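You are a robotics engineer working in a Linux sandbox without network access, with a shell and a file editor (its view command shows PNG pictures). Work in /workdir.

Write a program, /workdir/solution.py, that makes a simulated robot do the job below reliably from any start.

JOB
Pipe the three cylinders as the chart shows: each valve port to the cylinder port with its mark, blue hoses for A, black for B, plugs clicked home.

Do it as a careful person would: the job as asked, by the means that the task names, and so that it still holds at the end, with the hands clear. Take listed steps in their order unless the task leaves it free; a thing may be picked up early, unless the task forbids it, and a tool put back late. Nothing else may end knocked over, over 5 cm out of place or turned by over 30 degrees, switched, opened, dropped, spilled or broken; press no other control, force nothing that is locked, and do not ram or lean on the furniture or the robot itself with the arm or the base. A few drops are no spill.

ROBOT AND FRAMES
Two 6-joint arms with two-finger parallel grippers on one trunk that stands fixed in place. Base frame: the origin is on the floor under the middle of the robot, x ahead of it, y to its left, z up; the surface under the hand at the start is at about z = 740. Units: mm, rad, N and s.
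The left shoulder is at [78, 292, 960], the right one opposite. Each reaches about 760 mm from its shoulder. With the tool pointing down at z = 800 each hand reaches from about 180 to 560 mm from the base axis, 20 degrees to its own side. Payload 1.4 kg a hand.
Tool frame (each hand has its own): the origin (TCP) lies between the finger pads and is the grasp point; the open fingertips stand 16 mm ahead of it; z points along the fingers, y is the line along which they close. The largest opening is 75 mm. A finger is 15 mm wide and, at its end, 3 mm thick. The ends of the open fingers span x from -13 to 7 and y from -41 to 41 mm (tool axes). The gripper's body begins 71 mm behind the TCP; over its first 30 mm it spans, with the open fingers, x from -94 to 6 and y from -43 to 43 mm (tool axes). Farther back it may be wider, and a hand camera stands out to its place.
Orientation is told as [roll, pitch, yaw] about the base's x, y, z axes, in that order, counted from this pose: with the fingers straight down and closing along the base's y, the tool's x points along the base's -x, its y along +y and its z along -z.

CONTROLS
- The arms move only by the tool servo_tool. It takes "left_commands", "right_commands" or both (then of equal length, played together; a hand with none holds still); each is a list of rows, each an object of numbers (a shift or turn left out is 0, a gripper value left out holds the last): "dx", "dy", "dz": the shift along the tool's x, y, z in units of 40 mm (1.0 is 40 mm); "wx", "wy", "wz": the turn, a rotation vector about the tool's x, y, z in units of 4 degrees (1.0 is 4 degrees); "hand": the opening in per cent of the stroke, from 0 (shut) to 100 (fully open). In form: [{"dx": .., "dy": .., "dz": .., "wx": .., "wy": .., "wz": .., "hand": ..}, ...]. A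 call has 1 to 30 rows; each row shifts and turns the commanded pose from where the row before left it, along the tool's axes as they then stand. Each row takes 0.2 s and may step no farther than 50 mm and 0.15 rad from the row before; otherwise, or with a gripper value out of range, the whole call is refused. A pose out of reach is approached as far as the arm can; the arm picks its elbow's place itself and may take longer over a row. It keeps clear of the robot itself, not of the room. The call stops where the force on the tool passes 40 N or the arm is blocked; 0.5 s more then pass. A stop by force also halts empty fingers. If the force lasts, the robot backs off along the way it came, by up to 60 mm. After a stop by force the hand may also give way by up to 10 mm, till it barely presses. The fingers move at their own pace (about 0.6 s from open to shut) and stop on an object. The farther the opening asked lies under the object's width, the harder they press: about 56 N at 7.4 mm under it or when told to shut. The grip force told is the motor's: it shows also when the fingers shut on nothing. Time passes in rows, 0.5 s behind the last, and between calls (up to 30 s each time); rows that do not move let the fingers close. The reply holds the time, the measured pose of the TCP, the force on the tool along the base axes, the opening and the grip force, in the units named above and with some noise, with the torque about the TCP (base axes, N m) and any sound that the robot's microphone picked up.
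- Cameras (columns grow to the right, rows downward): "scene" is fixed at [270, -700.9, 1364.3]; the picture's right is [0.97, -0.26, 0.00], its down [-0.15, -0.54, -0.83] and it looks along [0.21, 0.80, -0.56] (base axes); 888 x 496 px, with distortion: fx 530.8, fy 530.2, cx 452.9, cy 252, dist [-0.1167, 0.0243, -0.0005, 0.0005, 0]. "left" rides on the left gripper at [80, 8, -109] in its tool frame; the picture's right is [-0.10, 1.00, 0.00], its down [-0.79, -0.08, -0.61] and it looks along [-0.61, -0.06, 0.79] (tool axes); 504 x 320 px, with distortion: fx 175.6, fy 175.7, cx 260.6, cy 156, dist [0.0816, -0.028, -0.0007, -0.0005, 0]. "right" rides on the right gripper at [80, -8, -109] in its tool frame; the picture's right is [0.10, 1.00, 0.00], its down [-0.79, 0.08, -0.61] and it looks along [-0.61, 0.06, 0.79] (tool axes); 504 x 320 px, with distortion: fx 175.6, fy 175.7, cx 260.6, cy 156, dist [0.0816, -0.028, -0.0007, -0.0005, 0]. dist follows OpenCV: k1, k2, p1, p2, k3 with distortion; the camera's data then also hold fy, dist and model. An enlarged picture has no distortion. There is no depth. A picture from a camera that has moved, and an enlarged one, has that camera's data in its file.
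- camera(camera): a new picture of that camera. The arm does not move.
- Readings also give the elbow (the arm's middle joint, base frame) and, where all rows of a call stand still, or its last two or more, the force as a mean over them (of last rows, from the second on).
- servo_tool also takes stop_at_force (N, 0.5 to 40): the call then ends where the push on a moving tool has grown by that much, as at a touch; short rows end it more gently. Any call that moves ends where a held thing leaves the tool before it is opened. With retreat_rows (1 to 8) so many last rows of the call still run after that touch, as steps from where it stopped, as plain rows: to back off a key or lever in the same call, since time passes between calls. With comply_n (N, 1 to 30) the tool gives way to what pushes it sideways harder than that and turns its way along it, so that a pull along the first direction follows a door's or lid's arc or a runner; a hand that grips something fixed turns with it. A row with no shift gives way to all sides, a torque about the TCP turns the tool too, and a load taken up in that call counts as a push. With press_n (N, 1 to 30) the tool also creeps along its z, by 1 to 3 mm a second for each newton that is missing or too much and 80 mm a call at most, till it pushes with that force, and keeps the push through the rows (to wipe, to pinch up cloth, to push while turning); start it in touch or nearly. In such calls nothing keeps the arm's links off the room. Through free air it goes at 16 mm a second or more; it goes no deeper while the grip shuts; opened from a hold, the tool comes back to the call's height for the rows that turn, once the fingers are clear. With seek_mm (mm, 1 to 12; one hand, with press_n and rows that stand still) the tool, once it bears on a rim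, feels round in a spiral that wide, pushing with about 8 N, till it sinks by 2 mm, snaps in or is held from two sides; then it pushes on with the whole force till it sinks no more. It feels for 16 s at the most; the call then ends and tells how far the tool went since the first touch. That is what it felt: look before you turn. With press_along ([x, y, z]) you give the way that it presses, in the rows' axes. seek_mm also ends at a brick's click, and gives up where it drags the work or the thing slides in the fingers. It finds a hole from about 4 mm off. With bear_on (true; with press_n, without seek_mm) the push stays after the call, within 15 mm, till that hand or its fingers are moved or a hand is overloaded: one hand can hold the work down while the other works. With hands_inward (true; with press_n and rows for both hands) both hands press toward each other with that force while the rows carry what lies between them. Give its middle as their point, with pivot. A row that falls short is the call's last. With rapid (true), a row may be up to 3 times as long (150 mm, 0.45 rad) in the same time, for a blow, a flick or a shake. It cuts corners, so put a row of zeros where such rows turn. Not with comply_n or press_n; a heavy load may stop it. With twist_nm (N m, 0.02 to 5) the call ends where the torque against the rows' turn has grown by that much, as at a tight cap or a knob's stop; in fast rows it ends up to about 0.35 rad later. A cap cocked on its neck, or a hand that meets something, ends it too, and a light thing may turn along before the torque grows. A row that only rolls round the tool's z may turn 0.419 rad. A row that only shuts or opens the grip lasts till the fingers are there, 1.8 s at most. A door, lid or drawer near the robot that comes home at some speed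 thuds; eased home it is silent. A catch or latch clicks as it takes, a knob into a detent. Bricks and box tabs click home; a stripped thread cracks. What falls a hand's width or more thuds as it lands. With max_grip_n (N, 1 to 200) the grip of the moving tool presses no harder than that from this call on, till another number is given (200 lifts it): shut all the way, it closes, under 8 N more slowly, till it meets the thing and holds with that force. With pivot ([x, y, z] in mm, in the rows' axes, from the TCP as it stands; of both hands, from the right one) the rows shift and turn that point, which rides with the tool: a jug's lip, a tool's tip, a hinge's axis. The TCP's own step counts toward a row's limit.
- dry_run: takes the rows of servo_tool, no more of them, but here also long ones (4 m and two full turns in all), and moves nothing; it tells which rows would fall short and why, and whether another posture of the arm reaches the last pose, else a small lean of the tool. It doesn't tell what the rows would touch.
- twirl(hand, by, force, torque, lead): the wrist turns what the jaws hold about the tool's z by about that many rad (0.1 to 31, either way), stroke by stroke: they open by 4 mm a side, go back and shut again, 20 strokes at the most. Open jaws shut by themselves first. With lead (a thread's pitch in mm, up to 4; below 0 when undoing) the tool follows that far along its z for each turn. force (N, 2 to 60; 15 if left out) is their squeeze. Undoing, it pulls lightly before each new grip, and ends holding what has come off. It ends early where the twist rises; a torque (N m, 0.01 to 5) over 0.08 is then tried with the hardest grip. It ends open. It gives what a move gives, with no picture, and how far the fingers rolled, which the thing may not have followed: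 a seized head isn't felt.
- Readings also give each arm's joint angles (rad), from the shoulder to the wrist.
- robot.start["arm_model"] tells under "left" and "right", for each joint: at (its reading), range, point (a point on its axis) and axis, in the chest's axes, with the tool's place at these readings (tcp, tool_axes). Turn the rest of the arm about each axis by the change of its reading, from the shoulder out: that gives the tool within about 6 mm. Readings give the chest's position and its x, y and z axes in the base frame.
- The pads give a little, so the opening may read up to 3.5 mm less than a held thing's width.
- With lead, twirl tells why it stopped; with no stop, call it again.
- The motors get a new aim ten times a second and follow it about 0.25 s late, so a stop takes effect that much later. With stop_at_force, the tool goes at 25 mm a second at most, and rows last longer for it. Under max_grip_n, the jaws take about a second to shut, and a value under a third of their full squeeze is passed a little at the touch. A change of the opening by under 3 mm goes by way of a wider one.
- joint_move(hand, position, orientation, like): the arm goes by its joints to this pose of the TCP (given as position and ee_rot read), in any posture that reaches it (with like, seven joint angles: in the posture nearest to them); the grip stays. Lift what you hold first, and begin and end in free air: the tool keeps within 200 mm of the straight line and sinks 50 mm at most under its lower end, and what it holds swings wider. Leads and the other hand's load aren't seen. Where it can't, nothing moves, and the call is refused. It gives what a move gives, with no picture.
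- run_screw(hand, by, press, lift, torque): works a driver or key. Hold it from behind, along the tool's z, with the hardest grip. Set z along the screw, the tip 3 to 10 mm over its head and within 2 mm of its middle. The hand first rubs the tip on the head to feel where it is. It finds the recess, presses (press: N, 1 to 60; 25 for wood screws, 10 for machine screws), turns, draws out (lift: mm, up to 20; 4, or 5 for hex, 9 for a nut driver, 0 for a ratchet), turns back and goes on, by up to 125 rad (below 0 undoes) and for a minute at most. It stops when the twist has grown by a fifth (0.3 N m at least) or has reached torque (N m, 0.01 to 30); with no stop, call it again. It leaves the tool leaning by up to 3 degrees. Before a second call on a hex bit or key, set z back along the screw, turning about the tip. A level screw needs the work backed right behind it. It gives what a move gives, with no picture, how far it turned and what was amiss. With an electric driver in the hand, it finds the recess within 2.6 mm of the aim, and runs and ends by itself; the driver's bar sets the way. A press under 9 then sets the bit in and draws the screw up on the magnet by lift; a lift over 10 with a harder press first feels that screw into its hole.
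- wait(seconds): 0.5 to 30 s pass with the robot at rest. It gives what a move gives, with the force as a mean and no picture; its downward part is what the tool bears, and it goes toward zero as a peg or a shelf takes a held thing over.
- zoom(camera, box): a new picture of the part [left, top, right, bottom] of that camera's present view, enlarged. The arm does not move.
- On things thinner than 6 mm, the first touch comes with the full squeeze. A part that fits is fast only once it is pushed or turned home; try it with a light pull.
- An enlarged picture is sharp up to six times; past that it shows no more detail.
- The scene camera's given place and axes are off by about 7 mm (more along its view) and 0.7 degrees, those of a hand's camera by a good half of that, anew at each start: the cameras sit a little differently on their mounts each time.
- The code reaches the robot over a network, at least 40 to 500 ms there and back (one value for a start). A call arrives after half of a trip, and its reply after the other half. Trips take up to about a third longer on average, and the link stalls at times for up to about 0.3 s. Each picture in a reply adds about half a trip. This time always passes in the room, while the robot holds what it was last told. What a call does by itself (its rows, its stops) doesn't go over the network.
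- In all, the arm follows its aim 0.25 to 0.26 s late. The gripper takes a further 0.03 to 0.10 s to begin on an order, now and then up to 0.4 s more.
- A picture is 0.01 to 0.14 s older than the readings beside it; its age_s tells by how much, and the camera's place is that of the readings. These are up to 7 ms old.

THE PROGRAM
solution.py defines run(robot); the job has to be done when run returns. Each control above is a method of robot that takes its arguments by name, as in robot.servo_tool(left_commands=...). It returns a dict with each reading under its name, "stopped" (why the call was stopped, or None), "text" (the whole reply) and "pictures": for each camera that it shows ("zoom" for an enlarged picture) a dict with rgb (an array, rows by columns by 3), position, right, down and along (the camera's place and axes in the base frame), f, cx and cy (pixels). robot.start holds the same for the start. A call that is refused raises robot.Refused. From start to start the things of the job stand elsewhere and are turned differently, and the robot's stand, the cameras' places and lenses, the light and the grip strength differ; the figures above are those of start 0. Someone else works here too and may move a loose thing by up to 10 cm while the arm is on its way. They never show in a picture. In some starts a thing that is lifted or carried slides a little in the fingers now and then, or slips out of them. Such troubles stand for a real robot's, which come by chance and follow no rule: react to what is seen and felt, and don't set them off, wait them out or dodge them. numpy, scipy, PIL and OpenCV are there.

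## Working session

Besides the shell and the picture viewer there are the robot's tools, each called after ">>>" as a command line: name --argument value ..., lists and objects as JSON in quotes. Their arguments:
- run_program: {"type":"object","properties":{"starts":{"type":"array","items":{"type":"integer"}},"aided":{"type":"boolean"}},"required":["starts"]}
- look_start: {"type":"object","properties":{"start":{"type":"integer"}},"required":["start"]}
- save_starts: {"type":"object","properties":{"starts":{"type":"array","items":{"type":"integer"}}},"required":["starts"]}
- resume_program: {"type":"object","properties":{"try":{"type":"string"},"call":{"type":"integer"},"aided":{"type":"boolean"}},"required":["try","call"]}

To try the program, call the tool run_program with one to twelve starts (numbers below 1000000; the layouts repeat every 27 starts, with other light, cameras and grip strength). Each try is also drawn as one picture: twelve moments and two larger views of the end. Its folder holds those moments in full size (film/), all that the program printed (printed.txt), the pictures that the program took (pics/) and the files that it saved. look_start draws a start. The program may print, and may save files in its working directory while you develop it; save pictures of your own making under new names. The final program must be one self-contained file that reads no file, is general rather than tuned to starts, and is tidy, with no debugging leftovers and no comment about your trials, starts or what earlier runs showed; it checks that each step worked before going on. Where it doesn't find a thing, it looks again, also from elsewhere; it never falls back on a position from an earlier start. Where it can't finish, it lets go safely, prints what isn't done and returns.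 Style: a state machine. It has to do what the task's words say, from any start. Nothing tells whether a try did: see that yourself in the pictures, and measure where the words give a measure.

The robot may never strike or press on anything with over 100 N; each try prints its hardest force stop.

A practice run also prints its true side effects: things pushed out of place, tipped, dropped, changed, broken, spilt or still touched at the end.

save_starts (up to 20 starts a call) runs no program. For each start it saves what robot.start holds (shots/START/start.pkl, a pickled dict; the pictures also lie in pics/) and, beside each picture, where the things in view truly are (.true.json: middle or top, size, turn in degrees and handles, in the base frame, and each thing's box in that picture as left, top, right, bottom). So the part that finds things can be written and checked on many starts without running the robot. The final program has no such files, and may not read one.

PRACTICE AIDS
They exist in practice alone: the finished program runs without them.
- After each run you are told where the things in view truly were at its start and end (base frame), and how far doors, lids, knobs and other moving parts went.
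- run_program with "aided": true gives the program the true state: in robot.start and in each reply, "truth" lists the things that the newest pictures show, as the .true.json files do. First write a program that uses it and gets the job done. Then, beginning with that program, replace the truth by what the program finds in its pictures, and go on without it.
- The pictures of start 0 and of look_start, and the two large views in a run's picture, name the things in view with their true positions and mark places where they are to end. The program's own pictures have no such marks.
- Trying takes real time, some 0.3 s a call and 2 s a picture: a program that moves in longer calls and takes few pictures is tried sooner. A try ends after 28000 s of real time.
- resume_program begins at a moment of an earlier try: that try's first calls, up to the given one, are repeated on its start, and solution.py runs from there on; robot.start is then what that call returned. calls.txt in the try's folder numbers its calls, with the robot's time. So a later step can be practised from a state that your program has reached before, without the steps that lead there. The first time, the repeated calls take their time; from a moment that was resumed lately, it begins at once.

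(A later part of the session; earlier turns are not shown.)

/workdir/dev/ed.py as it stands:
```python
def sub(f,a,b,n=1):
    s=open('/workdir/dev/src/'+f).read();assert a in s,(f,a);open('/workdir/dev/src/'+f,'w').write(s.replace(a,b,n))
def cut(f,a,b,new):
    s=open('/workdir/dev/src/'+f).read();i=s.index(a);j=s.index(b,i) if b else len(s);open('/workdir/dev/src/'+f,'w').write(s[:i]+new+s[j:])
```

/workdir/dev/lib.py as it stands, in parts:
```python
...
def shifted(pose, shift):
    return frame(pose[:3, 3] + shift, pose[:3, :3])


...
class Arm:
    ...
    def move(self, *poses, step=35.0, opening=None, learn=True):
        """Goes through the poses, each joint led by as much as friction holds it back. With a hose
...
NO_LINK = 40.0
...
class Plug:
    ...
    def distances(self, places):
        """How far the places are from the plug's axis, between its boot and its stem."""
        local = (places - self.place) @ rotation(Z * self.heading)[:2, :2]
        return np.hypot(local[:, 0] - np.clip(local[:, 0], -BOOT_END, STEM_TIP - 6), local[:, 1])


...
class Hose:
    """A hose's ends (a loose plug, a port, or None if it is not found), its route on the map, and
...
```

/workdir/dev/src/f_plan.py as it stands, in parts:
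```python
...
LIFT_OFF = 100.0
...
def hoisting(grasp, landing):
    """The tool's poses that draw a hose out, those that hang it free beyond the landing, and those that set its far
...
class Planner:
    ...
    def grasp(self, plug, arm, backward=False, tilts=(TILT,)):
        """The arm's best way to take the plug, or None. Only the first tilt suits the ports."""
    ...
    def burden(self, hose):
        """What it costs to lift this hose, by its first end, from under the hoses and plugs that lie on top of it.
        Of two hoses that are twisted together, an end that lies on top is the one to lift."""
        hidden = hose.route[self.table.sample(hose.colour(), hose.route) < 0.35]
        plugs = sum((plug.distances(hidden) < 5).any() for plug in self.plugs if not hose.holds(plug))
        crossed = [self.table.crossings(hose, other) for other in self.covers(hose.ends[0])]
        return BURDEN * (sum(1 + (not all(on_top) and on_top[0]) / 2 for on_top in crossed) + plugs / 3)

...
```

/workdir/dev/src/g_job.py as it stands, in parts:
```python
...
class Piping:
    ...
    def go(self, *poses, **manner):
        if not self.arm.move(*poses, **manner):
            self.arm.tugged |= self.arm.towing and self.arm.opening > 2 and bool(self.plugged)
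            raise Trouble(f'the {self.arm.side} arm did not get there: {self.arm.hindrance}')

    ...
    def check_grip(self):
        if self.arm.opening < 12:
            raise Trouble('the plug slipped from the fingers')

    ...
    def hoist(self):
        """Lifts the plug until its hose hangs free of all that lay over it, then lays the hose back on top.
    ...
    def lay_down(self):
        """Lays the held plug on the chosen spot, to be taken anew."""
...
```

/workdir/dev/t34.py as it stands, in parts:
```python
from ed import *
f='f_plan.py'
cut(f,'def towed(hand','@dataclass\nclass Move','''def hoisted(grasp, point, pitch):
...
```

```bash
cd /workdir/dev && cat src/g_job.py | head -c 29000
```

```text
# ---------------------------------------------------------------- the job

STEM = STEM_TIP - HEX_END
STAND_OFF = 18.0
FOREMOST_HOLD = 1.0
SURE_PLUG = 0.8
MAX_PROTRUSION = 0.8
MAX_TROUBLES = 14
MAX_MOVES = 30
SURVEY_TILES = {STROKE: ((0, 0, 176, 112), (164, 0, 340, 112), (328, 0, 504, 112), (172, 84, 348, 196)),
                0: ((60, 84, 250, 205), (270, 84, 460, 205))}
SURVEY_PLACES = ((-225, 20, 275), (-205, 200, 245), (-205, -200, 245), (-170, 90, 200), (-170, -90, 200))
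CALIBRATION_VIEWS = (((-90, 280, 150), 0, 30, (0, 272, 50)), ((-130, 300, 160), 55, 25, (0, 344, 50)),
                     ((-150, 80, 170), -65, 30, (0, 0, 60)), ((-60, 50, 130), 0, 30, (0, 50, 60)))
MAX_TRIES = 7


def name(port):
    return ' '.join(port)


class Piping:
    """A state machine: each state does one step, checks it and returns the next state."""

    def __init__(self, robot):
        self.robot, self.random = robot, np.random.default_rng(0)
        self.arms = [Arm(robot, side) for side in ('right', 'left')]
        self.arm = self.arms[1]
        self.plugged, self.unseated, self.reseated = set(), set(), []
        self.plugs, self.familiar, self.hoses, self.misses, self.tables = [], [], [], [], []
        self.planner, self.move, self.overview, self.held, self.home, self.tries = None, None, None, None, None, 0
        self.offset, self.fumbles, self.troubles = np.zeros(3), 0, 0

    def run(self):
        state = self.calibrate
        while state is not None:
            try:
                state = state()
            except (Trouble, self.robot.Refused) as trouble:
                print(f'{state.__name__}: {trouble}')
                self.troubles += 1
                state = self.recover if self.troubles < MAX_TROUBLES + 5 else None
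            if state in (self.calibrate, self.survey) and (self.troubles >= MAX_TROUBLES
                                                           or len(self.misses) >= MAX_MOVES):
                state = None
        self.finish()

    # ---- moves

    def anchored(self, pose):
        """The pose, drawn in as far as a held plug's hose needs if its other end is plugged."""
        if self.held is None or other_port(self.move.port) not in self.plugged:
            return pose
        way = carried(pose @ self.held, -X * BOOT_END) - carried(home_pose(other_port(self.move.port)), -X * BOOT_END)
        return shifted(pose, -unit(way) * max(np.linalg.norm(way) - HOSE_REACH, 0))

    def travel(self, goal, opening=None):
        """Takes the working arm to the goal, by way of higher places if the straight way is not clear."""
        arm, room = self.arm, Room(self.plugged)
        arm.take_up_aim()
        arm.correction = np.eye(4)
        start, width = arm.pose(), max(arm.opening, opening or 0)
        margin = min(15, room.clearance(arm, start, width), room.clearance(arm, goal, width)) - 2
        first, last = (self.anchored(frame((min(pose[0, 3], -120), pose[1, 3], max(pose[2, 3], 150)), pose[:3, :3]))
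                       for pose in (start, goal))
        drawn_in = shifted(start, [-25, 40 * arm.sign, 60])
        for detour in ([], [last], [first], [first, last], [shifted(start, 50 * Z), shifted(goal, 50 * Z)], [drawn_in]):
            if all(arm.solve(pose, margin=0.05) is not None for pose in detour):
                passed = [arm.pose(joints) for joints in arm.path([*detour, goal], 15)]
                if all(room.clearance(arm, pose, width) > margin
                       and pose[2, 3] > min(start[2, 3], goal[2, 3]) - 15 for pose in passed):
                    return self.go(*detour, goal, opening=opening)
        raise Trouble(f'the {arm.side} arm has no clear way')

    def go(self, *poses, **manner):
        if not self.arm.move(*poses, **manner):
            self.arm.tugged |= self.arm.towing and self.arm.opening > 2 and bool(self.plugged)
            raise Trouble(f'the {self.arm.side} arm did not get there: {self.arm.hindrance}')

    def steer(self, goal, point, tolerance, step):
        """Moves until a point of the tool is on the line along which it has to go on."""
        for _ in range(5):
            self.go(goal, step=step)
            miss = carried(self.arm.pose(), point) - carried(goal, point)
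            if np.linalg.norm(miss * ([0.3, 1, 1] if self.held is not None else [1, 1, 0.3])) < tolerance:
                break

    def close_on(self, grasp, depth=2):
        """From above the thing: goes down until the fingertips touch the table, and shuts them."""
        arm = self.arm
        self.steer(grasp.pose(22), np.zeros(3), 1.2, step=20)
        arm.move(grasp.pose(-depth), step=9, learn=False)
        arm.push(grasp.pose(grasp.rise(16) - grasp.rise(grasp.opening()) - depth), -Z, [2] * 4, opening=0)

    def let_go(self, retreat):
        self.arm.ease()
        self.arm.set_fingers(26)
        self.held, self.arm.towing, self.fumbles = None, False, 0
        self.arm.move(retreat, step=18, learn=False)

    def check_grip(self):
        if self.arm.opening < 12:
            raise Trouble('the plug slipped from the fingers')

    def park(self):
        arm = self.arm
        self.travel(inverse(arm.rig()) @ frame((240, arm.sign * 420, 990), tool_axes(0, 0.25)), STROKE)

    def switch_to(self, arm):
        """Parks the working arm and goes on with this one, whose aim a stop of the other may have reset."""
        if arm is not self.arm:
            self.park()
            self.arm, arm.aim_known = arm, False

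    def look_at_rig(self, pose, point):
        self.travel(pose, STROKE)
        pictures = [Picture(self.arm), close_up(self.arm, point, 3)]
        return locate(self.arm, pictures, rig_edges(self.plugged), self.random)

    def examine(self, plug, rounds):
        """The plug as a close-up shows it; None if there is none, or only one that is home in its port."""
        plug, eye = examine(self.arm, plug, self.random, rounds), self.arm.camera()[:3, 3]
        if plug is not None and abs(plug.heading) < 0.3:
            sight = unit(plug.pose()[:3, 3] - eye)
            if any(np.linalg.norm(np.cross(sight, home_pose(port)[:3, 3] - eye)) < 10 for port in self.plugged):
                return None
        return plug

    # ---- states

    def calibrate(self):
        """Each arm finds its own fingers, then the rig, and looks at it from several sides."""
        for arm, other in (self.arms, self.arms[::-1]):
            if len(arm.calibration.views) >= 3:
                continue
            self.switch_to(arm)
            if not arm.calibration.views:
                find_fingers(arm, Picture(arm), self.random)
                if other.calibration.views:
                    arm.calibration.expect(slice(0, 4), other.calibration.values[:4], [10, 10, 6, 0.02])
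            mirror = np.array([1, arm.sign, 1])
            poses = [frame(mirror * place, tool_axes(0, 0.4)) for place in (
                (-110, 90, 230), (-150, 60, 220), (-120, 200, 220), (-130, -40, 230), (-70, 130, 230))]
            if not any(arm.solve(pose) is not None and self.look_at_rig(pose, [0, pose[1, 3], 60]) for pose in poses):
                raise Trouble('the rig is not in sight')
            for place, heading, tilt, point in CALIBRATION_VIEWS:
                pose = frame(mirror * place, tool_axes(np.radians(heading * arm.sign), np.radians(tilt)))
                if arm.solve(pose) is not None:
                    self.look_at_rig(pose, mirror * point)
            if len(arm.calibration.views) < 3:
                raise Trouble('the rig was made out in too few views')
        return self.survey

    def survey(self):
        """Maps the table, from another place each time, until there is a move to make."""
        if len(self.plugged) == len(PORTS) or any(arm.tugged for arm in self.arms):
            return self.inspect
        if len(self.tables) == len(SURVEY_PLACES):
            self.troubles += 1
            raise Trouble('no plug can be taken')
        place = np.array(SURVEY_PLACES[len(self.tables)]) * [1, self.arm.sign, 1]
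        for arm, tilt in ((arm, tilt) for arm in sorted(self.arms, key=lambda arm: arm is not self.arm)
                          for tilt in (0.12, 0.2, 0.3)):
            pose = frame(place, tool_axes(0.1 * arm.sign, tilt))
            if arm.solve(pose) is not None and (abs(place[1]) < 50 or arm.sign * place[1] > 0):
                break
        else:
            raise Trouble('no arm reaches the place to look from')
        self.switch_to(arm)
        self.travel(pose, STROKE)
        pictures = [Picture(arm)] + [Picture(arm, box) for box in SURVEY_TILES[STROKE]]
        locate(arm, pictures, rig_edges(self.plugged), self.random)
        arm.set_fingers(0)
        pictures += [Picture(arm, box) for box in SURVEY_TILES[0]]
        if not self.tables:
            self.familiar, self.plugs = self.plugs, []
        self.tables.append(
            TableMap([(picture, arm.camera(picture.joints)) for picture in pictures[::-1]], (-330, -560), (20, 560)))
        return self.count

    def unseen(self, colour):
        """How many loose plugs of this colour have not been found."""
        return (sum(colour_of(port) == colour for port in PORTS if port not in self.plugged)
                - sum(plug.colour == colour for plug in self.plugs))

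    def count(self):
        """Finds the loose plugs on the newest map; takes a closer look at what only may be one."""
        arm, table, looks = self.arm, self.tables[-1], 0
        fitted = [Plug(colour_of(port), table.spot(home_pose(port)[:3, 3]), 0) for port in self.plugged]
        for plug in sorted(table.plugs('blue', self.random) + table.plugs('black', self.random),
                           key=lambda plug: -plug.score):
            likely = plug.score > (0.63 if plug.place[0] > -35 else 0.4)
            if likely and self.unseen(plug.colour) > 0 and looks < 10 and stands_apart(plug, self.plugs + fitted):
                known = next((old for old in self.familiar if likeness(old, plug) > 0.98), None)
                if known is not None:
                    plug = replace(plug, height=known.height, dip=known.dip)
                elif plug.score < SURE_PLUG:
                    looks += 1
                    view, spine = View(arm), carried(inverse(arm.camera()) @ plug.pose(), np.outer((-22, 0, 27), X))
                    if not view.shows(view.pixels(spine), 0).all():
                        arm.set_fingers(STROKE * (arm.opening < STROKE / 2))
                    plug = self.examine(plug, rounds=1)
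                if plug is not None and self.unseen(plug.colour) > 0 and stands_apart(plug, self.plugs):
                    self.plugs.append(plug)
        return self.plan

    def plan(self):
        """Works out which ends belong together and chooses the next move."""
        hoses, loops = [], find_loops(self.tables[0], self.plugged)
        for colour in COLOURS.values():
            ends = [plug for plug in self.plugs if plug.colour == colour] + [
                port for port in self.plugged if colour_of(port) == colour and other_port(port) not in self.plugged]
            hoses += find_hoses(self.tables, colour, ends, self.unseen(colour), self.hoses, loops)
        self.planner = Planner(self.arms, self.plugged, self.tables[0], self.plugs, hoses, loops, self.misses)
        self.move = self.planner.choose(may_drag=len(self.tables) > 1)
        if self.move is None:
            return self.survey
        self.hoses, self.tables = remembered(hoses, self.hoses), []
        self.misses.append(self.move.grasp)
        self.switch_to(self.move.grasp.arm)
        self.travel(self.move.grasp.pose(HOVER), self.move.grasp.opening())
        self.overview = Picture(self.arm)
        locate(self.arm, [self.overview], rig_edges(self.plugged), self.random, least=130)
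        return self.pick if self.move.port else self.drag

    def drag(self):
        """Takes a hose, and lifts it until its plug comes to lie where it can be taken."""
        arm, piece = self.arm, self.move.grasp.plug
        table = TableMap([(self.overview, arm.camera(self.overview.joints))], (-330, -560), (20, 560))
        grasp = replace(self.move.grasp, plug=table.centred(piece))
        if not grasp.fits(self.planner.room):
            grasp = self.planner.grasp(grasp.plug, arm, not grasp.forward(), ANY_TILT)
            if grasp is None:
                raise Trouble('there is no room to take the hose')
            self.go(grasp.pose(HOVER), opening=grasp.opening())
        self.close_on(grasp, depth=4)
        if arm.opening > 6.5:
            raise Trouble(f'the fingers shut to {arm.opening:.0f} mm, not on one hose')
        top, down = map(self.move.grasp.carrying, (self.move.landing, self.move.spot))
        arm.towing = True
        arm.move(grasp.pose(45), top, learn=False)
        arm.move(down, learn=False)
        self.let_go(shifted(down, HOVER * Z))
        return self.survey

    def pick(self):
        """Looks at the plug from close by, takes it and lifts it."""
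        arm, grasp = self.arm, self.move.grasp
        plug = self.examine(grasp.plug, rounds=4)
        if plug is None or plug.colour != grasp.plug.colour:
            raise Trouble('the plug is not where it was seen')
        grasp = replace(grasp, plug=plug)
        if not grasp.fits(self.planner.room):
            grasp = self.planner.grasp(plug, arm, not grasp.forward(), (grasp.tilt,))
        if grasp is None:
            raise Trouble('there is no room to take the plug')
        if (grasp.swing, grasp.lean) != (self.move.grasp.swing, self.move.grasp.lean):
            arm.move(grasp.pose(HOVER), opening=grasp.opening())
        self.close_on(grasp)
        if not 13 < arm.opening < 18.2:
            raise Trouble(f'the fingers shut to {arm.opening:.0f} mm, not on the plug alone')
        self.held, arm.towing = grasp.held(), True
        self.go(self.anchored(grasp.pose(HOVER)))
        self.check_grip()
        return self.lay_down if self.move.spot else self.hoist if self.move.landing else self.align

    def hoist(self):
        """Lifts the plug until its hose hangs free of all that lay over it, then lays the hose back on top.
        The far plug leaves the table and comes down again slowly, so that it does not swing."""
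        arm, landing = self.arm, self.move.landing
        drawn, hanging, arc = hoisting(self.move.grasp, landing)
        self.hoses = [hose for hose in self.hoses if self.move.grasp.plug not in hose.ends]
        self.go(*drawn, shifted(hanging[0], -LIFT_OFF * Z), learn=False)
        for pose in (shifted(hanging[0], -LIFT_OFF / 2 * Z), hanging[0]):
            self.go(pose, step=2.2, learn=False)
        for pose in hanging[1:]:
            self.go(pose, step=10, learn=False)
        arm.towing = False
        self.go(arc[0], step=2.2, learn=False)
        self.go(*arc[1:], step=16, learn=False)
        self.check_grip()
        self.hoses.append(Hose((self.move.grasp.plug, landing), None, NO_LINK))
        arm.towing = True
        return self.align

    def lay_down(self):
        """Lays the held plug on the chosen spot, to be taken anew."""
        spot = self.move.grasp.at(self.move.spot)
        self.travel(self.anchored(spot.pose(50)))
        self.arm.move(spot.pose(2), step=18, learn=False)
        self.let_go(shifted(self.arm.pose(), HOVER * Z))
        self.relink(self.move.spot)
        return self.survey

    def relink(self, end):
        """Notes where the plug that was taken is now."""
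        for hose in self.hoses:
            hose.ends = tuple(end if old is self.move.grasp.plug else old for old in hose.ends)

    def sight(self, learn=True):
        """Sees how the held plug sits in the fingers, and where the hand is before the rig."""
        arm, colour = self.arm, colour_of(self.move.port)
        self.check_grip()
        close = close_up(arm, carried(arm.pose() @ self.held, 5 * X), 5.5)
        hidden, close.hidden = close.hidden, np.zeros_like(close.hidden)
        for doubt in (spread([4.5, 0.8, 3], [3, 8, 2]), spread([6, 1, 4], [3, 15, 3])):
            held, agreement = fit_plug(close, arm.true_mount(), colour, self.held, doubt, self.random)
            if agreement > PLUG_AGREEMENT:
                break
        else:
            raise Trouble('the plug is not made out in the fingers')
        if boot_colour(close, inverse(arm.true_mount()) @ held, colour) != colour:
            raise Trouble(f'the plug in the fingers is not a {colour} one')
        self.held, close.hidden = unrolled(held, self.held), hidden
        pictures = [Picture(arm), close_up(arm, PORTS[self.move.port], 2.2), close]
        for picture in pictures:
            picture.hide(carried(inverse(arm.true_mount()) @ self.held, grid((-45, 16), (-10, 10), (-10, 10))))
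        return locate(arm, pictures, rig_edges(self.plugged), self.random, learn)

    def aim(self):
        """Chooses how the held plug is to lie in its port."""
        self.home = insertion(self.arm, self.move.port, self.held, Room(self.plugged))
        if self.home is None or inverse(self.held)[0, 3] > FOREMOST_HOLD:
            raise Trouble(f'the plug sits too badly in the fingers for {name(self.move.port)}')

    def tool_at(self, depth):
        """The tool's pose with the stem so deep in the port."""
        return self.home @ frame(X * (depth - STEM)) @ inverse(self.held)

    def tip(self):
        """Where the stem's tip is, from the mouth of the port."""
        return carried(self.arm.pose() @ self.held, X * STEM_TIP) - PORTS[self.move.port]

    def align(self):
        """Brings the plug before its port, and sees exactly how both lie."""
        self.aim()
        self.travel(self.anchored(shifted(self.tool_at(-STAND_OFF), [-35, 0, 35])))
        for gap in (STAND_OFF, STAND_OFF + 20):
            self.steer(self.tool_at(-gap), np.zeros(3), 5, step=15)
            if self.sight():
                self.aim()
                self.tries, self.offset = 0, 0.6 * Z
                return self.enter
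        raise Trouble('the rig is not made out from before the port')

    def enter(self):
        """Slides the stem into the bore, and looks whether it is in. If it has met the rim instead,
        the next aim allows for how far off it was."""
        arm, correction = self.arm, self.arm.correction
        arm.sounds = ''
        self.steer(shifted(self.tool_at(-4), self.offset), carried(self.held, X * STEM_TIP), 0.8, step=7)
        arm.move(shifted(self.tool_at(9), self.offset), step=3.5, learn=False)
        arm.push(shifted(self.tool_at(11), self.offset), X, (2, 4, 5, 5))
        seen, tip = self.sight(learn=False), self.tip()
        arm.correction = correction
        if 'snap' in arm.sounds or seen and tip[0] > 4 and np.linalg.norm(tip[1:]) < 2.5:
            return self.press
        miss = seen * tip + self.random.normal(0, 0.3 * self.tries, 3)
        self.offset = np.clip(self.offset - 0.55 * miss, -9, 9) * [0, 1, 1]
        return self.back_out

    def back_out(self):
        self.arm.move(shifted(self.arm.pose(), -X * (max(self.tip()[0], 0) + 14)), step=7, learn=False)
        self.arm.take_up_aim()
        self.tries += 1
        if self.tries >= MAX_TRIES:
            raise Trouble(f'the plug does not go into {name(self.move.port)}')
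        self.aim()
        return self.enter

    def press(self):
        """Pushes the plug, harder each time, until it is heard to snap home."""
        arm = self.arm
        for force in (24, 28):
            arm.thrust(shifted(self.tool_at(STEM + 2), self.offset / 2), force)
            if 'snap' in arm.sounds:
                return self.release
        self.tries += 2
        return self.back_out

    def release(self):
        self.plugged.add(self.move.port)
        self.relink(self.move.port)
        self.let_go(shifted(self.arm.pose(), [-12, 0, 60]))
        return self.confirm

    def confirm(self):
        """Sees that the plug has stayed in its port."""
        if np.isinf(protrusion(self.arm, self.move.port, self.random)):
            self.plugged.remove(self.move.port)
            raise Trouble(f'the plug has come out of {name(self.move.port)}')
        self.misses, self.troubles = [], 0
        return self.survey

    def inspect(self):
        """Looks at every port once more, in case a later move has drawn a plug out."""
        for arm in sorted(self.arms, key=lambda arm: arm is not self.arm):
            self.switch_to(arm)
            for across in arm.sign * np.array([70, 270]):
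                pose = frame((-110, across, 215), tool_axes(0, TILT))
                if arm.solve(pose) is not None and self.look_at_rig(pose, [0, across, 60]):
                    for port in sorted(port for port in self.plugged if abs(PORTS[port][1] - across) < 80):
                        gap = protrusion(arm, port, self.random)
                        self.unseated.discard(port)
                        if np.isinf(gap):
                            self.plugged.remove(port)
                            return self.survey
                        if gap > MAX_PROTRUSION:
                            self.unseated.add(port)
                        if gap > MAX_PROTRUSION and self.reseated.count(port) < 3:
                            plug = Plug(colour_of(port), PORTS[port][:2] - [HEX_END + gap, 0], 0)
                            self.move = Move(Grasp(arm, plug), port)
                            return self.reseat
        for arm in self.arms:
            arm.tugged = False
        return None if len(self.plugged) == len(PORTS) else self.survey

    def reseat(self):
        """Takes a plug that has been drawn partly out of its port, and pushes it home again."""
        arm, grasp = self.arm, self.move.grasp
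        self.reseated.append(self.move.port)
        pose = shifted(grasp.pose(), Z * (PORTS[self.move.port][2] - PLUG_HEIGHT))
        self.travel(shifted(pose, [-10, 0, 45]), 26)
        locate(arm, [Picture(arm), close_up(arm, PORTS[self.move.port], 2.2)], rig_edges(self.plugged), self.random)
        self.steer(shifted(pose, 25 * Z), np.zeros(3), 1.2, step=10)
        self.steer(pose, np.zeros(3), 1.2, step=7)
        arm.set_fingers(0)
        if 13 < arm.opening < 18.2:
            arm.thrust(shifted(pose, X * (PORTS[self.move.port][0] - HEX_END + 2 - grasp.plug.place[0])), 24)
        self.let_go(shifted(arm.pose(), [-12, 0, 60]))
        return self.survey

    def recover(self):
        """Frees the hand, a held plug being laid on the table first, and starts over from a fresh look."""
        arm, pose = self.arm, self.arm.pose()
        self.tables, self.plugs, self.fumbles = [], [], self.fumbles + 1
        if self.held is not None and arm.opening > 12 and self.fumbles < 4:
            grasp, plug = self.move.grasp, pose @ self.held
            move = self.planner.handover(grasp.plug, self.move.port, [grasp]) if self.fumbles == 1 else None
            below = Plug(grasp.plug.colour, np.clip(plug[:2, 3], *OPEN_TABLE), np.arctan2(plug[1, 0], plug[0, 0]))
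            self.move.spot = below if self.fumbles > 1 else grasp.plug if move is None else move.spot
            if pose[0, 3] > -70 and pose[2, 3] > 40:
                arm.move(shifted(pose, -30 * X), step=10, learn=False)
            return self.lay_down
        if pose[2, 3] < HOVER or arm.towing:
            up = pose[:3, :3] @ [-np.sin(TILT), 0, -np.cos(TILT)]
            retreats = [shifted(pose, HOVER * up + aside)
                        for aside in (0, [-15, 30 * arm.sign, 0], [-40, 70 * arm.sign, 0])]
            self.let_go(next((retreat for retreat in retreats if arm.solve(retreat, margin=0.05) is not None), pose))
        self.fumbles = 0
        return self.calibrate

    def finish(self):
        """Takes both hands clear and tells what is left."""
        try:
            self.park()
        except (Trouble, self.robot.Refused) as trouble:
            print(f'finish: {trouble}')
        left = [name(port) for port in PORTS if port not in self.plugged - self.unseated]
        print('Not done: no plug is home in ' + ', '.join(left) if left else 'All six hoses are piped.')


def run(robot):
    Piping(robot).run()
```

```bash
cd /workdir/dev && cat src/b_arm.py; cat build.py; cat pw.py; cat ed.py
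```

```text
# ---------------------------------------------------------------- arms

JOINTS = [0, 1, 3, 4, 5, 6]
STIFFNESS = np.array([80.0, 80.0, 80.0, 10.0, 10.0, 10.0])
FRICTION_LAG = np.radians([0.45, 1.05, 0.9, 0.85, 0.6, 0.6])
MAX_DROOP = np.radians([2.5, 2.5, 2.5, 7, 7, 3])
MAX_SHORTFALL = 32.0
READY_POSTURE = np.array([0.0, 0.6, 1.6, 0.5, np.pi / 2, 0.0])
JOINT_MARGIN = np.array([[0.1, 0.1, 0.7, 0.1, 0.15, 0.07], [0.1, 0.1, 0.25, 0.1, 0.15, 0.07]])
STROKE = 75.0
MAX_ROWS = 30
OFFSETS, SAG, MOUNT = slice(4, 10), slice(10, 16), slice(16, 22)


class Chain:
    """An arm's kinematics in the base frame, as its readings tell them."""

    def __init__(self, model, chest):
        self.zero = np.array(model['at'])[JOINTS]
        self.low, self.high = np.array(model['range'])[JOINTS].T
        self.points = np.array(model['point'])[JOINTS] + chest
        self.axes = unit(np.array(model['axis'])[JOINTS])
        axes = Rotation.from_matrix(np.array(model['tool_axes']).T).as_matrix()
        self.tool = frame(np.array(model['tcp']) + chest, axes)
        self.ready = self.forward(READY_POSTURE)
        self.start_levers = self.jacobian(self.zero)[1][:3]

    def forward(self, joints):
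        """The tool's pose, with each joint's axis and a point on it."""
        turn, shift, axes, points = np.eye(3), np.zeros(3), [], []
        for axis, point, angle in zip(self.axes, self.points, joints - self.zero):
            axes.append(turn @ axis)
            points.append(turn @ point + shift)
            turn = turn @ rotation(axis * angle)
            shift = points[-1] - turn @ point
        return frame(shift, turn) @ self.tool, np.array(axes), np.array(points)

    def jacobian(self, joints, point=None):
        pose, axes, points = self.forward(joints)
        point = pose[:3, 3] if point is None else point
        return pose, np.vstack([np.cross(axes, point - points).T, axes.T])

    def weight_torques(self, joints):
        """Roughly the torque (N m) that the arm's weight puts on each joint."""
        pose, axes, points = self.forward(joints)
        centres = np.array([(points[1] + points[2]) / 2, (points[2] + points[3]) / 2,
                            (points[3] + points[4]) / 2, points[4], carried(pose, [-44, 0, -100])])
        borne = np.triu(np.ones((6, 6)))[:, 1:] * [1.2, 1.0, 0.45, 0.4, 0.7]
        levers = borne @ centres - borne.sum(1)[:, None] * points
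        return (np.cross(levers, -Z) * axes).sum(1) * 9.81e-3

    def seed(self, goal):
        """Joint angles that face the goal, as a start for the inverse kinematics."""
        pose, axes, points = self.ready
        wrist, ready_wrist = (carried(p, [0, 0, -170]) - points[0] for p in (goal, pose))
        swing = np.arctan2(wrist[1], wrist[0]) - np.arctan2(ready_wrist[1], ready_wrist[0])
        roll = np.arctan2(goal[1, 1], goal[0, 1]) - np.arctan2(pose[1, 1], pose[0, 1]) - swing
        joints = READY_POSTURE.copy()
        joints[0] += wrapped(swing) * np.sign(axes[0, 2])
        joints[5] += wrapped(roll) * np.sign(axes[5, 2])
        return joints

    def backward(self, goal, joints):
        """The joint angles near the given ones that reach the goal, or None."""
        scale = np.array([1, 1, 1, 200, 200, 200.0])
        for _ in range(30):
            pose, jacobian = self.jacobian(joints)
            error, jacobian = twist_between(pose, goal) * scale, jacobian * scale[:, None]
            if np.linalg.norm(error) < 0.02:
                return joints
            step = np.linalg.solve(jacobian.T @ jacobian + 25 * np.eye(6), jacobian.T @ error)
            joints = joints + step * min(1.0, 0.4 / np.abs(step).max())
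        return None

    def allows(self, joints, margin):
        return np.all(np.array([joints - self.low, self.high - joints]) > margin)


class Arm:
    """One arm: where it truly is, by the calibration, and moves that allow for its soft joints."""

    def __init__(self, robot, side):
        self.robot, self.side, self.calibration = robot, side, Calibration()
        self.sign = 1 if side == 'left' else -1
        self.correction, self.sounds, self.hindrance = np.eye(4), '', None
        self.towing, self.tugged = False, False
        self.chain = Chain(robot.start['arm_model'][side], np.array(robot.start['chest position']))
        self.read(robot.start)
        self.aim, self.aim_known, self.last_free = self.reading, False, self.joints
        self.lag, self.droop = FRICTION_LAG.copy(), np.zeros(6)
        self.mount = inverse(self.reading) @ camera_pose(robot.start['pictures'][side])

    def read(self, reply):
        axes = Rotation.from_euler('xyz', reply[self.side + '_ee_rot']).as_matrix() @ TOOL_DOWN
        self.reading = frame(reply[self.side + '_position'], axes)
        self.angles = reply[self.side + '_joint angles']
        self.joints = self.joints_at(self.reading)
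        self.opening = reply[self.side + '_finger_gap']
        heard = str(reply.get('heard', ''))
        self.sounds += heard
        self.tugged |= 'pop' in heard

    def joints_at(self, reading):
        told = np.array(self.angles)[JOINTS]
        joints = self.chain.backward(reading, told)
        return told if joints is None else joints

    def true_joints(self, joints):
        values = self.calibration.values
        return joints + values[OFFSETS] + values[SAG] * self.chain.weight_torques(joints)

    def rig(self):
        """The rig's pose in the frame of this arm's kinematics, corrected by the last look from nearby."""
        values = self.calibration.values
        return level_frame(values[:3] + self.chain.start_levers @ values[OFFSETS], values[3]) @ self.correction

    def pose(self, joints=None):
        """The tool's true pose in the rig's frame."""
        joints = self.joints if joints is None else joints
        return inverse(self.rig()) @ self.chain.forward(self.true_joints(joints))[0]

    def true_mount(self):
        return twist_frame(self.calibration.values[MOUNT], np.zeros(3)) @ self.mount

    def camera(self, joints=None):
        return self.pose(joints) @ self.true_mount()

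    def solve(self, pose, near=None, margin=JOINT_MARGIN):
        """The joint readings at which the tool truly has this pose, or None if out of reach."""
        goal = self.rig() @ pose
        true = self.chain.backward(goal, self.chain.seed(goal) if near is None else near)
        if true is None:
            return None
        joints = 2 * true - self.true_joints(true)
        joints = joints + true - self.true_joints(joints)
        return joints if self.chain.allows(joints, margin) else None

    def play(self, aims, opening=None):
        """Sends the motors through these joint angles. False if the robot stopped on the way."""
        rows = []
        for joints in aims:
            pose = self.chain.forward(np.clip(joints, self.chain.low + 0.01, self.chain.high - 0.01))[0]
            shift = pose[:3, 3] - self.aim[:3, 3]
            turn = rotation_vector(self.aim[:3, :3].T @ pose[:3, :3])
            count = int(max(np.linalg.norm(shift) / 48, np.linalg.norm(turn) / 0.145)) + 1
            for k in range(count):
                axes = self.aim[:3, :3] @ rotation(turn * k / count)
                values = np.r_[shift @ axes / 40, np.degrees(turn) / 4] / count
                rows.append(dict(zip(('dx', 'dy', 'dz', 'wx', 'wy', 'wz'), values.tolist())))
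            self.aim = pose
        if opening is not None:
            rows[0]['hand'] = 100 * opening / STROKE
        return self.send(rows)

    def send(self, rows):
        for first in range(0, len(rows), MAX_ROWS):
            reply = self.robot.servo_tool(**{self.side + '_commands': rows[first:first + MAX_ROWS]})
            self.read(reply)
            if reply['stopped'] or 'out of reach' in reply['text']:
                self.aim, self.aim_known, self.hindrance = self.reading, False, reply['stopped'] or 'out of reach'
                return False
        return True

    def take_up_aim(self, may_go_back=True):
        """In free air: makes the commanded pose a known one again, as after a stop. If the arm is too
        near the robot's body for that, it first goes back to where it was last free."""
        if not self.aim_known:
            aim = self.reading
            turn = Rotation.from_matrix(aim[:3, :3] @ TOOL_DOWN).as_euler('xyz')
            try:
                self.read(self.robot.joint_move(hand=self.side, position=aim[:3, 3].tolist(),
                                                orientation=turn.tolist(), like=list(self.angles)))
            except self.robot.Refused:
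                if not may_go_back:
                    raise
                self.move(self.pose(self.last_free), learn=False)
                return self.take_up_aim(may_go_back=False)
            self.aim, self.aim_known = aim, True
        self.last_free = self.joints

    def path(self, poses, step):
        """Joint angles along straight legs through the poses, slowing down at the end."""
        path = [self.joints]
        for goal in poses:
            first, last = path[-1], self.solve(goal, margin=0.03)
            if last is None:
                raise Trouble(f'a place is out of the {self.side} arm\'s reach')
            start = self.pose(first)
            twist = twist_between(start, goal)
            count = int(max(np.linalg.norm(twist[:3]) / step, np.linalg.norm(twist[3:]) / 0.12,
                            np.abs(last - first).max() / 0.14)) + 1
            shares = np.arange(1, count + 1) / count
            if goal is poses[-1] and np.linalg.norm(twist[:3]) / count > 10:
                shares = np.r_[shares[:-1], 1 - 0.45 / count, 1 - 0.15 / count, 1]
            leg = [first]
            for share in shares[:-1]:
                between = twist_frame(twist * share, start[:3, 3]) @ start
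                leg.append(self.solve(between, leg[-1], margin=0.03))
                if leg[-1] is None:
                    break
            if leg[-1] is None or np.abs(leg[-1] - last).max() > 0.4:
                leg = [first] + [first + (last - first) * share for share in shares[:-1]]
            path += leg[1:] + [last]

    def move(self, *poses, step=35.0, opening=None, learn=True):
        """Goes through the poses, each joint led by as much as friction holds it back. With a hose
        in tow it goes a short way at a time. False if the arm is held back, or stopped for more than trailing."""
        path = self.path(poses, min(step, 18) if self.towing else step)
        earlier = path[np.maximum(np.arange(1, len(path)) - 2, 0)]
        steps = np.diff(path, axis=0)
        ways = np.clip((steps + 0.3 * (path[1:] - earlier)) / np.radians(0.1), -1, 1)
        ways = np.vstack([0.8 * ways[0], ways, ways[-1]])
        path = np.vstack([path, path[-1]])
        parts = max(len(path) // 4, 1) if self.towing and step > 10 else (len(path) - 1) // MAX_ROWS + 1
        for part in np.array_split(np.arange(len(path)), parts):
            played = self.play(path[part] + self.droop + self.lag * ways[part], opening)
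            if not played and 'blocked;' not in self.hindrance:
                return False
            if np.linalg.norm((self.pose() - self.pose(path[part[-1]]))[:3, 3]) > MAX_SHORTFALL:
                self.ease()
                self.hindrance = 'held back'
                return False
        if learn and self.aim_known:
            way = ways[-1] * (np.abs(ways[-1]) == 1)
            miss = (path[-1] - self.joints) * np.abs(way)
            self.droop = np.clip(self.droop + 0.6 * miss, -MAX_DROOP, MAX_DROOP)
            self.lag = np.clip(self.lag + 0.17 * np.clip(miss, -0.015, 0.015) * way,
                               0.5 * FRICTION_LAG, 1.7 * FRICTION_LAG)
        return True

    def push(self, pose, direction, forces, opening=None):
        """Holds the pose while it pushes along the direction with each of the forces (N) in turn."""
        joints = self.solve(pose, self.joints, margin=0.0)
        if joints is None:
            raise Trouble(f'the {self.side} arm is at a joint limit')
        jacobian = self.chain.jacobian(joints)[1]
        torques = jacobian[:3].T @ (self.rig()[:3, :3] @ direction) / 1000
        ways = np.clip(np.linalg.solve(jacobian, np.r_[direction, 0, 0, 0]) / 5e-4, -1, 1)
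        return self.play([joints + self.droop + self.lag * ways * np.sign(force) + torques * force / STIFFNESS
                          for force in forces], opening)

    def thrust(self, pose, force):
        """Pushes towards the ports, up to this force, and eases off again within the same call."""
        self.push(pose, X, [*range(6, force, 2), *[force] * 6, force / 2, 6, 2])

    def ease(self):
        """Lets the joints rest where they are."""
        self.droop = np.clip(self.droop, -FRICTION_LAG / 2, FRICTION_LAG / 2)
        self.play([self.joints + self.droop])

    def set_fingers(self, opening):
        self.send([{'hand': 100 * opening / STROKE}, {'dx': 0.0}])


import sys,glob
src=''.join(open(f).read() for f in sorted(glob.glob('/workdir/dev/src/*.py')))
open('/workdir/dev/lib.py','w').write(src)
if len(sys.argv)>1:
    extra=''.join(open('/workdir/dev/'+f+'.py').read() for f in sys.argv[1:] if f!='final')
    open('/workdir/solution.py','w').write(src+extra)
from fake import *
import time,lib
# pw.py run:picno ... all wishes of the planner at a logged plan
def F(e): return '?' if e is None else '%s(%.0f,%.0f,%.0f)'%(e.colour[:3],*e.place,np.degrees(e.heading)) if isinstance(e,Plug) else e[0][0]+e[1]
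def load(arg):
    n,k=arg.split(':');R=Run(n);pi=[i for i in R.kind('plan') if i<int(k)][-1];first=[s for s in surveys(R) if s<=pi][-1]
    for i in R.kind('pic'):
        if i<first and (r:=R.get(i))['box'] is None: R.arms[r['side']].calibration.values=r['values']
    M=survey_at(R,first);E=lambda e:Plug(*e) if e is not None and len(e)>2 else e
    H=[Hose(tuple(map(E,e)),r,m) for e,r,m in R.get(pi)['hoses']];P=[e for h in H for e in h.ends if isinstance(e,Plug)]
    return M,P,H,Planner(list(R.arms.values()),M.plugged,M,P,H,find_loops(M,M.plugged),[])
def G(m): return '-' if m is None else '%s sw%.0f t%.0f gc%.0f %s c%.0f'%(m.grasp.arm.side[0],np.degrees(m.grasp.swing),np.degrees(m.grasp.tilt),m.grasp.cost,F(m.spot or m.landing) if (m.spot or m.landing) else '',m.cost)
if __name__=='__main__':
  ims=[]
  for arg in sys.argv[1:]:
    v=arg.endswith('v');arg=arg.rstrip('v');M,P,H,PL=load(arg);print(arg)
    if v:
      for h in H+[h.reversed() for h in H]:
        if h.is_loose() and h.ends[0] is not None:
            for port in open_ports(M.plugged):
                if colour_of(port)==h.ends[0].colour and other_port(port) not in M.plugged and PL.takers(port):
                    print('  ',F(h.ends[0]),F(port),'out %.0f land %.0f'%(PL.outlook(h,port),PL.landings(h.ends[0],port)[0][0]),'| D',G(PL.direct(h.ends[0],port)),'| H',G(PL.handover(h.ends[0],port)))
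    t=time.time();m=PL.choose(True);print('  ->',m and F(m.grasp.plug),m and m.port and F(m.port),G(m),'%.0fs'%(time.time()-t))
    im=mapimg(M,P,1.0,rgbmap(M))
    if m:
        pts=[m.grasp.plug.place]+([m.landing.place] if m.landing is not None else [])+[m.spot.place if m.spot else PORTS[m.port][:2]]
        for a,b in zip(pts,pts[1:]): cv2.arrowedLine(im,M.f(a),M.f(b),(0,0,255),1,tipLength=.05)
    ims.append(cv2.resize(label(im[:305,20:-20],arg),None,fx=.72,fy=.72,interpolation=cv2.INTER_AREA))
  mont(ims,'/workdir/v/a.png',2)
def sub(f,a,b,n=1):
    s=open('/workdir/dev/src/'+f).read();assert a in s,(f,a);open('/workdir/dev/src/'+f,'w').write(s.replace(a,b,n))
def cut(f,a,b,new):
    s=open('/workdir/dev/src/'+f).read();i=s.index(a);j=s.index(b,i) if b else len(s);open('/workdir/dev/src/'+f,'w').write(s[:i]+new+s[j:])
```

```bash
cd /workdir; ls -d runs/* tries/* 2>/dev/null | tail -15; ls; cd dev; cat st.py; python3 st.py 044 | cut -c1-400
```

```text
runs/043_start82
runs/043_start83
runs/043_start84
runs/044_start105
runs/044_start109
runs/044_start85
runs/044_start86
runs/044_start87
runs/044_start88
runs/044_start89
runs/044_start90
runs/044_start91
runs/044_start92
runs/044_start93
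runs/044_start95
dev
pics
runs
shots
solution.py
start0
v
import sys,glob,re,collections
# one line per start: sequence of outcomes
for d in sorted(glob.glob('/workdir/runs/%s*'%sys.argv[1])):
    out=[]
    for l in open(d+'/dev.txt'):
        if l.startswith('HOME'): w=l.split();out.append(w[1]+('' if w[3]=='0' else '('+w[3]+')'))
        elif l.startswith('PLAN none'): out.append('-')
        elif l.startswith('PLAN') and ' None c' not in l: out.append('D' if 'DRAG' in l else 'H')
        elif re.match(r'\w+: ',l) and not l.startswith('Not'): out.append('['+l.strip().replace('the ','')[:44]+']')
        elif 'Traceback' in l: out.append('CRASH')
        elif l.startswith('END'): out.append(l.strip()[4:])
    s=[];
    for o in out:
        if s and s[-1][0]==o: s[-1][1]+=1
        else: s.append([o,1])
    t=' '.join(o+('x%d'%n if n>1 else '') for o,n in s);t=re.sub(r'(.{12,}?)\1{1,}',r'{\1}*',t)
    print(d.split('/')[-1],t)
044_start105 v3A c3A Hx2 v1A c1A v3B c3B v1B c1B H [hoist: left arm did not get there: held back] v2B c2B{ -x5 [survey: no plug can be taken]}* calls 1180 real 3757
044_start109 v3B c3B v3A c3A v1B c1B(1) H v1A - D c1A v2B c2B H v2A c2A calls 761 real 2346
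044_start85 v3A c3A v3B c3B v1B c1B H v1A c1A v2B c2B v2A c2A calls 675 real 2112
044_start86 v3A c3A v3B c3B H v1B c1B v1A c1A H v2B c2B D - D [drag: fingers shut to 13 mm, not on one hose] H [pick: plug is not where it was seen] D v2A c2A calls 852 real 2744
044_start87 v3A c3A v3B c3B v1B c1B H v1A c1A(3) H [back_out: plug does not go into valve 2B] v2B c2B v2A c2A calls 875 real 2668
044_start88 v3A c3A v1B c1B v3B c3B Hx3 v1A c1A v2B c2B v2A c2A calls 753 real 2409
044_start89 v3A c3A [hoist: right arm did not get there: held bac] v1B c1B v3B(1) c3B D H v1A c1A D v2B(2) c2B H v2A c2A(1) calls 886 real 2634
044_start90 v3B c3B v3A c3A v1B(2) c1B H v1A c1A v2B c2B [hoist: right arm did not get there: out of r] v2A c2A(3) calls 785 real 2285
044_start91 v3B c3B v1B c1B v3A [pick: right arm did not get there: stopped i] c3A H v1A c1A v2B c2B D H v2A c2A calls 756 real 2287
044_start92 v1B c1B v1A c1A v3A c3A H D H v3B - c3B Dx2 v2A(1) [back_out: plug does not go into cylinder 2A] - D [drag: a place is out of left arm's reach] c2A{ -x5 [survey: no plug can be taken]}* calls 1401 real 3447
044_start93 v1B c1B v3B c3B H v3A c3A v1A c1A D H v2A - D [back_out: plug does not go into cylinder 2A] [lay_down: left arm did not get there: held b] D - D H c2A v2B c2B calls 974 real 2755
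044_start95 v1B c1B H v3B c3B v3A c3A H v1A c1A H v2A c2A(1) v2B c2B calls 757 real 2334
```

```bash
cd /workdir/dev && cp -r src src_bak14 && cat > /tmp/e1.py <<'EOF'
from ed import *
sub('f_plan.py',"(plug.distances(hidden) < 5).any()","(plug.distances(hidden) < 7).any()")
sub('f_plan.py',"for on_top in crossed) + plugs / 3)","for on_top in crossed) + plugs * 2 / 3)")
cut('g_job.py',"    def hoist(self):","    def lay_down(self):",'''    def hoist(self):
        """Lifts the plug until its hose hangs free of all that lay over it, then lays the hose back on top.
        The far plug leaves the table and comes down again slowly, so that it does not swing. A hose whose
        far end is caught is not pulled harder: it is plugged as it lies, so that it cannot slide off the table."""
        arm, landing = self.arm, self.move.landing
        drawn, hanging, arc = hoisting(self.move.grasp, landing)
        self.hoses = [hose for hose in self.hoses if self.move.grasp.plug not in hose.ends]
        self.go(*drawn, shifted(hanging[0], -LIFT_OFF * Z), learn=False)
        stages = [(shifted(hanging[0], -LIFT_OFF / 2 * Z), 2.2), *zip(hanging, (2.2, 10))]
        caught = not all(arm.move(pose, step=step, learn=False) for pose, step in stages)
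        arm.towing, arm.tugged = caught, arm.tugged or caught and bool(self.plugged)
        self.go(arc[0], step=2.2, learn=False)
        self.go(*arc[1:], step=16, learn=False)
        self.check_grip()
        if not caught:
            self.hoses.append(Hose((self.move.grasp.plug, landing), None, NO_LINK))
        arm.towing = True
        return self.align

''')
EOF
PYTHONPATH=. python3 /tmp/e1.py && python3 build.py && (timeout 200 python3 pw.py 044_start92:150v | cut -c1-200); grep -n "held back" -B12 -A6 /workdir/runs/044_start105/dev.txt | cut -c1-220 | tail -30
```

```text
044_start92:150
   blu(-222,166,90) v1A out 25 land 1 | D l sw-24 t30 gc3 blu(-125,425,90) c3 | H l sw0 t6 gc2 blu(-185,-30,35) c14
   blu(-222,166,90) v3A out 39 land 1 | D r sw0 t30 gc3 blu(-105,-422,-90) c11 | H r sw0 t30 gc3 blu(-160,-330,0) c17
   blu(-222,166,90) c1A out 61 land 17 | D l sw-24 t30 gc3 blu(-90,-130,-90) c11 | H l sw0 t6 gc2 blu(-135,360,0) c22
   blu(-222,166,90) c3A out 74 land 16 | D r sw0 t30 gc3 blu(-125,130,90) c3 | H r sw0 t30 gc3 blu(-160,-330,70) c13
   blu(-166,-232,-92) v1A out 61 land 1 | D l sw0 t30 gc8 blu(-125,425,90) c16 | H l sw0 t30 gc8 blu(-185,-30,0) c22
   blu(-166,-232,-92) v3A out 75 land 1 | D r sw12 t30 gc1 blu(-105,-422,-90) c1 | H r sw12 t30 gc1 blu(-160,-300,-100) c11
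   blu(-166,-232,-92) c1A out 92 land 12 | D l sw0 t30 gc8 blu(-150,-165,-90) c8 | H r sw180 t30 gc0 blu(-185,-30,-100) c11
   blu(-166,-232,-92) c3A out 106 land 12 | D r sw12 t30 gc1 blu(-150,165,90) c9 | H r sw12 t30 gc1 blu(-160,-300,0) c15
   blu(-84,192,89) v1A out 48 land 1 | D l sw-12 t30 gc1 blu(-125,425,90) c1 | H l sw-12 t30 gc1 blu(-135,360,70) c19
   blu(-84,192,89) v3A out 63 land 1 | D r sw0 t30 gc10 blu(-105,-422,-90) c18 | H r sw0 t30 gc10 blu(-110,-330,0) c26
   blu(-84,192,89) c1A out 73 land 5 | D l sw-12 t30 gc1 blu(-90,-130,-90) c9 | H l sw-12 t30 gc1 blu(-135,360,0) c23
   blu(-84,192,89) c3A out 92 land 10 | D r sw0 t30 gc10 blu(-90,130,90) c10 | H r sw0 t30 gc10 blu(-110,-330,70) c22
   bla(-196,346,94) v3B out 37 land 0 | D - | H l sw0 t30 gc0 bla(-185,-30,35) c16
   bla(-196,346,94) c3B out 63 land 6 | D - | H l sw180 t30 gc0 bla(-185,-30,100) c10
   bla(-96,280,87) v3B out 21 land 0 | D - | H l sw0 t30 gc0 bla(-135,0,0) c16
   bla(-96,280,87) c3B out 48 land 7 | D - | H l sw180 t30 gc0 bla(-135,0,70) c12
   blu(-224,-293,-91) v1A out 25 land 1 | D l sw-12 t30 gc13 blu(-125,425,90) c21 | H l sw-12 t30 gc13 blu(-185,-30,0) c27
   blu(-224,-293,-91) v3A out 39 land 1 | D r sw0 t30 gc0 blu(-105,-422,-90) c0 | H r sw0 t30 gc0 blu(-160,-330,-100) c10
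   blu(-224,-293,-91) c1A out 60 land 16 | D l sw-12 t30 gc13 blu(-90,-130,-90) c13 | H r sw180 t30 gc0 blu(-185,-30,-100) c11
   blu(-224,-293,-91) c3A out 74 land 16 | D r sw0 t30 gc0 blu(-125,130,90) c8 | H r sw0 t30 gc0 blu(-160,-330,0) c14
   blu(-141,225,84) v1A out 61 land 1 | D l sw0 t30 gc31 blu(-125,425,90) c31 | H l sw0 t30 gc31 blu(-135,360,70) c43
   blu(-141,225,84) v3A out 75 land 1 | D r sw12 t30 gc40 blu(-105,-422,-90) c48 | H r sw12 t30 gc40 blu(-135,-330,0) c55
   blu(-141,225,84) c1A out 94 land 14 | D l sw0 t30 gc31 blu(-150,-165,-90) c39 | H l sw0 t30 gc31 blu(-135,360,0) c47
   blu(-141,225,84) c3A out 105 land 10 | D r sw12 t30 gc40 blu(-150,165,90) c40 | H r sw12 t30 gc40 blu(-135,-330,70) c52
   blu(-112,-264,-95) v1A out 48 land 1 | D - | H r sw0 t30 gc0 blu(-135,0,0) c14
   blu(-112,-264,-95) v3A out 62 land 1 | D r sw0 t30 gc0 blu(-105,-422,-90) c0 | H r sw0 t30 gc0 blu(-160,-300,-100) c10
   blu(-112,-264,-95) c1A out 73 land 5 | D - | H r sw180 t30 gc0 blu(-135,0,-100) c10
   blu(-112,-264,-95) c3A out 94 land 12 | D r sw0 t30 gc0 blu(-90,130,90) c8 | H r sw0 t30 gc0 blu(-160,-300,0) c14
   bla(-156,-109,-86) v3B out 37 land 0 | D r sw12 t30 gc31 bla(-105,-460,-90) c31 | H r sw12 t30 gc31 bla(-135,-330,-70) c41
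   bla(-156,-109,-86) c3B out 63 land 6 | D r sw12 t30 gc31 bla(-150,21,90) c39 | H r sw12 t30 gc31 bla(-135,-330,0) c45
   bla(-112,-174,-91) v3B out 21 land 0 | D r sw12 t30 gc38 bla(-105,-460,-90) c38 | H r sw12 t30 gc38 bla(-160,-300,-70) c54
   bla(-112,-174,-91) c3B out 48 land 7 | D r sw12 t30 gc38 bla(-130,21,90) c46 | H r sw12 t30 gc38 bla(-135,-330,0) c58
  -> blu(-222,166,90) v1A l sw-24 t30 gc3 blu(-125,425,90) c27 0s
317-   gap 15.7
318-   loc 382 survey left (513, 0.65) [-3.8 -0.4 -3.5  0.1 -0.3  0.2]
319-   fit count 390 0.52 [ -0.1  -3.3  -4.1 -12.    0.8  -1.4] bla(-140,19,59|0.76)
320-   fit count 392 0.50 [-0.3 -0.8 -3.4 11.5  0.7  0.5] bla(-51,-168,-20|0.72)
321-   count 4 unseen 0 0
322-PLAN 3s left blu(-182,298,77|0.91) sw 0 ln 0 t 30 gc 0.0 -> v2A None c 31 land blu(-170,384,90|0.00) pic 395
323-   links blu(-240,-147,-73|0.92)-blu(-182,298,77|0.91):40 bla(-140,17,57|0.76)-bla(-54,-166,-19|0.72):40
324-   loc 395 plan left (30, 0.73) None
325-pick call 554 pic 397
326-   fit pick 397 0.71 [-2.5  1.2  0.   0.5  0.2 -0.4] blu(-182,298,77|0.91)
327-   steer 2 [1.1 0.4 0.7]
328-   gap 15.5
329:hoist: the left arm did not get there: held back
330-recover call 569 pic 399
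331-   extra 579 {'heard': 'thud, thud'}
332-   loc 399 look_at_rig left (711, 0.69) [-1.  -1.5 -1.   0.3 -0.4  0.3]
333-   fit inspect 402 0.66 [ 3.4  0.3 -0.6  6.5 -0.3  0.1] 
334-   out v1A 0.2
335-   fit inspect 404 0.64 [ 5.   0.1 -1.9 -5.6 -0.2  0. ] 
```

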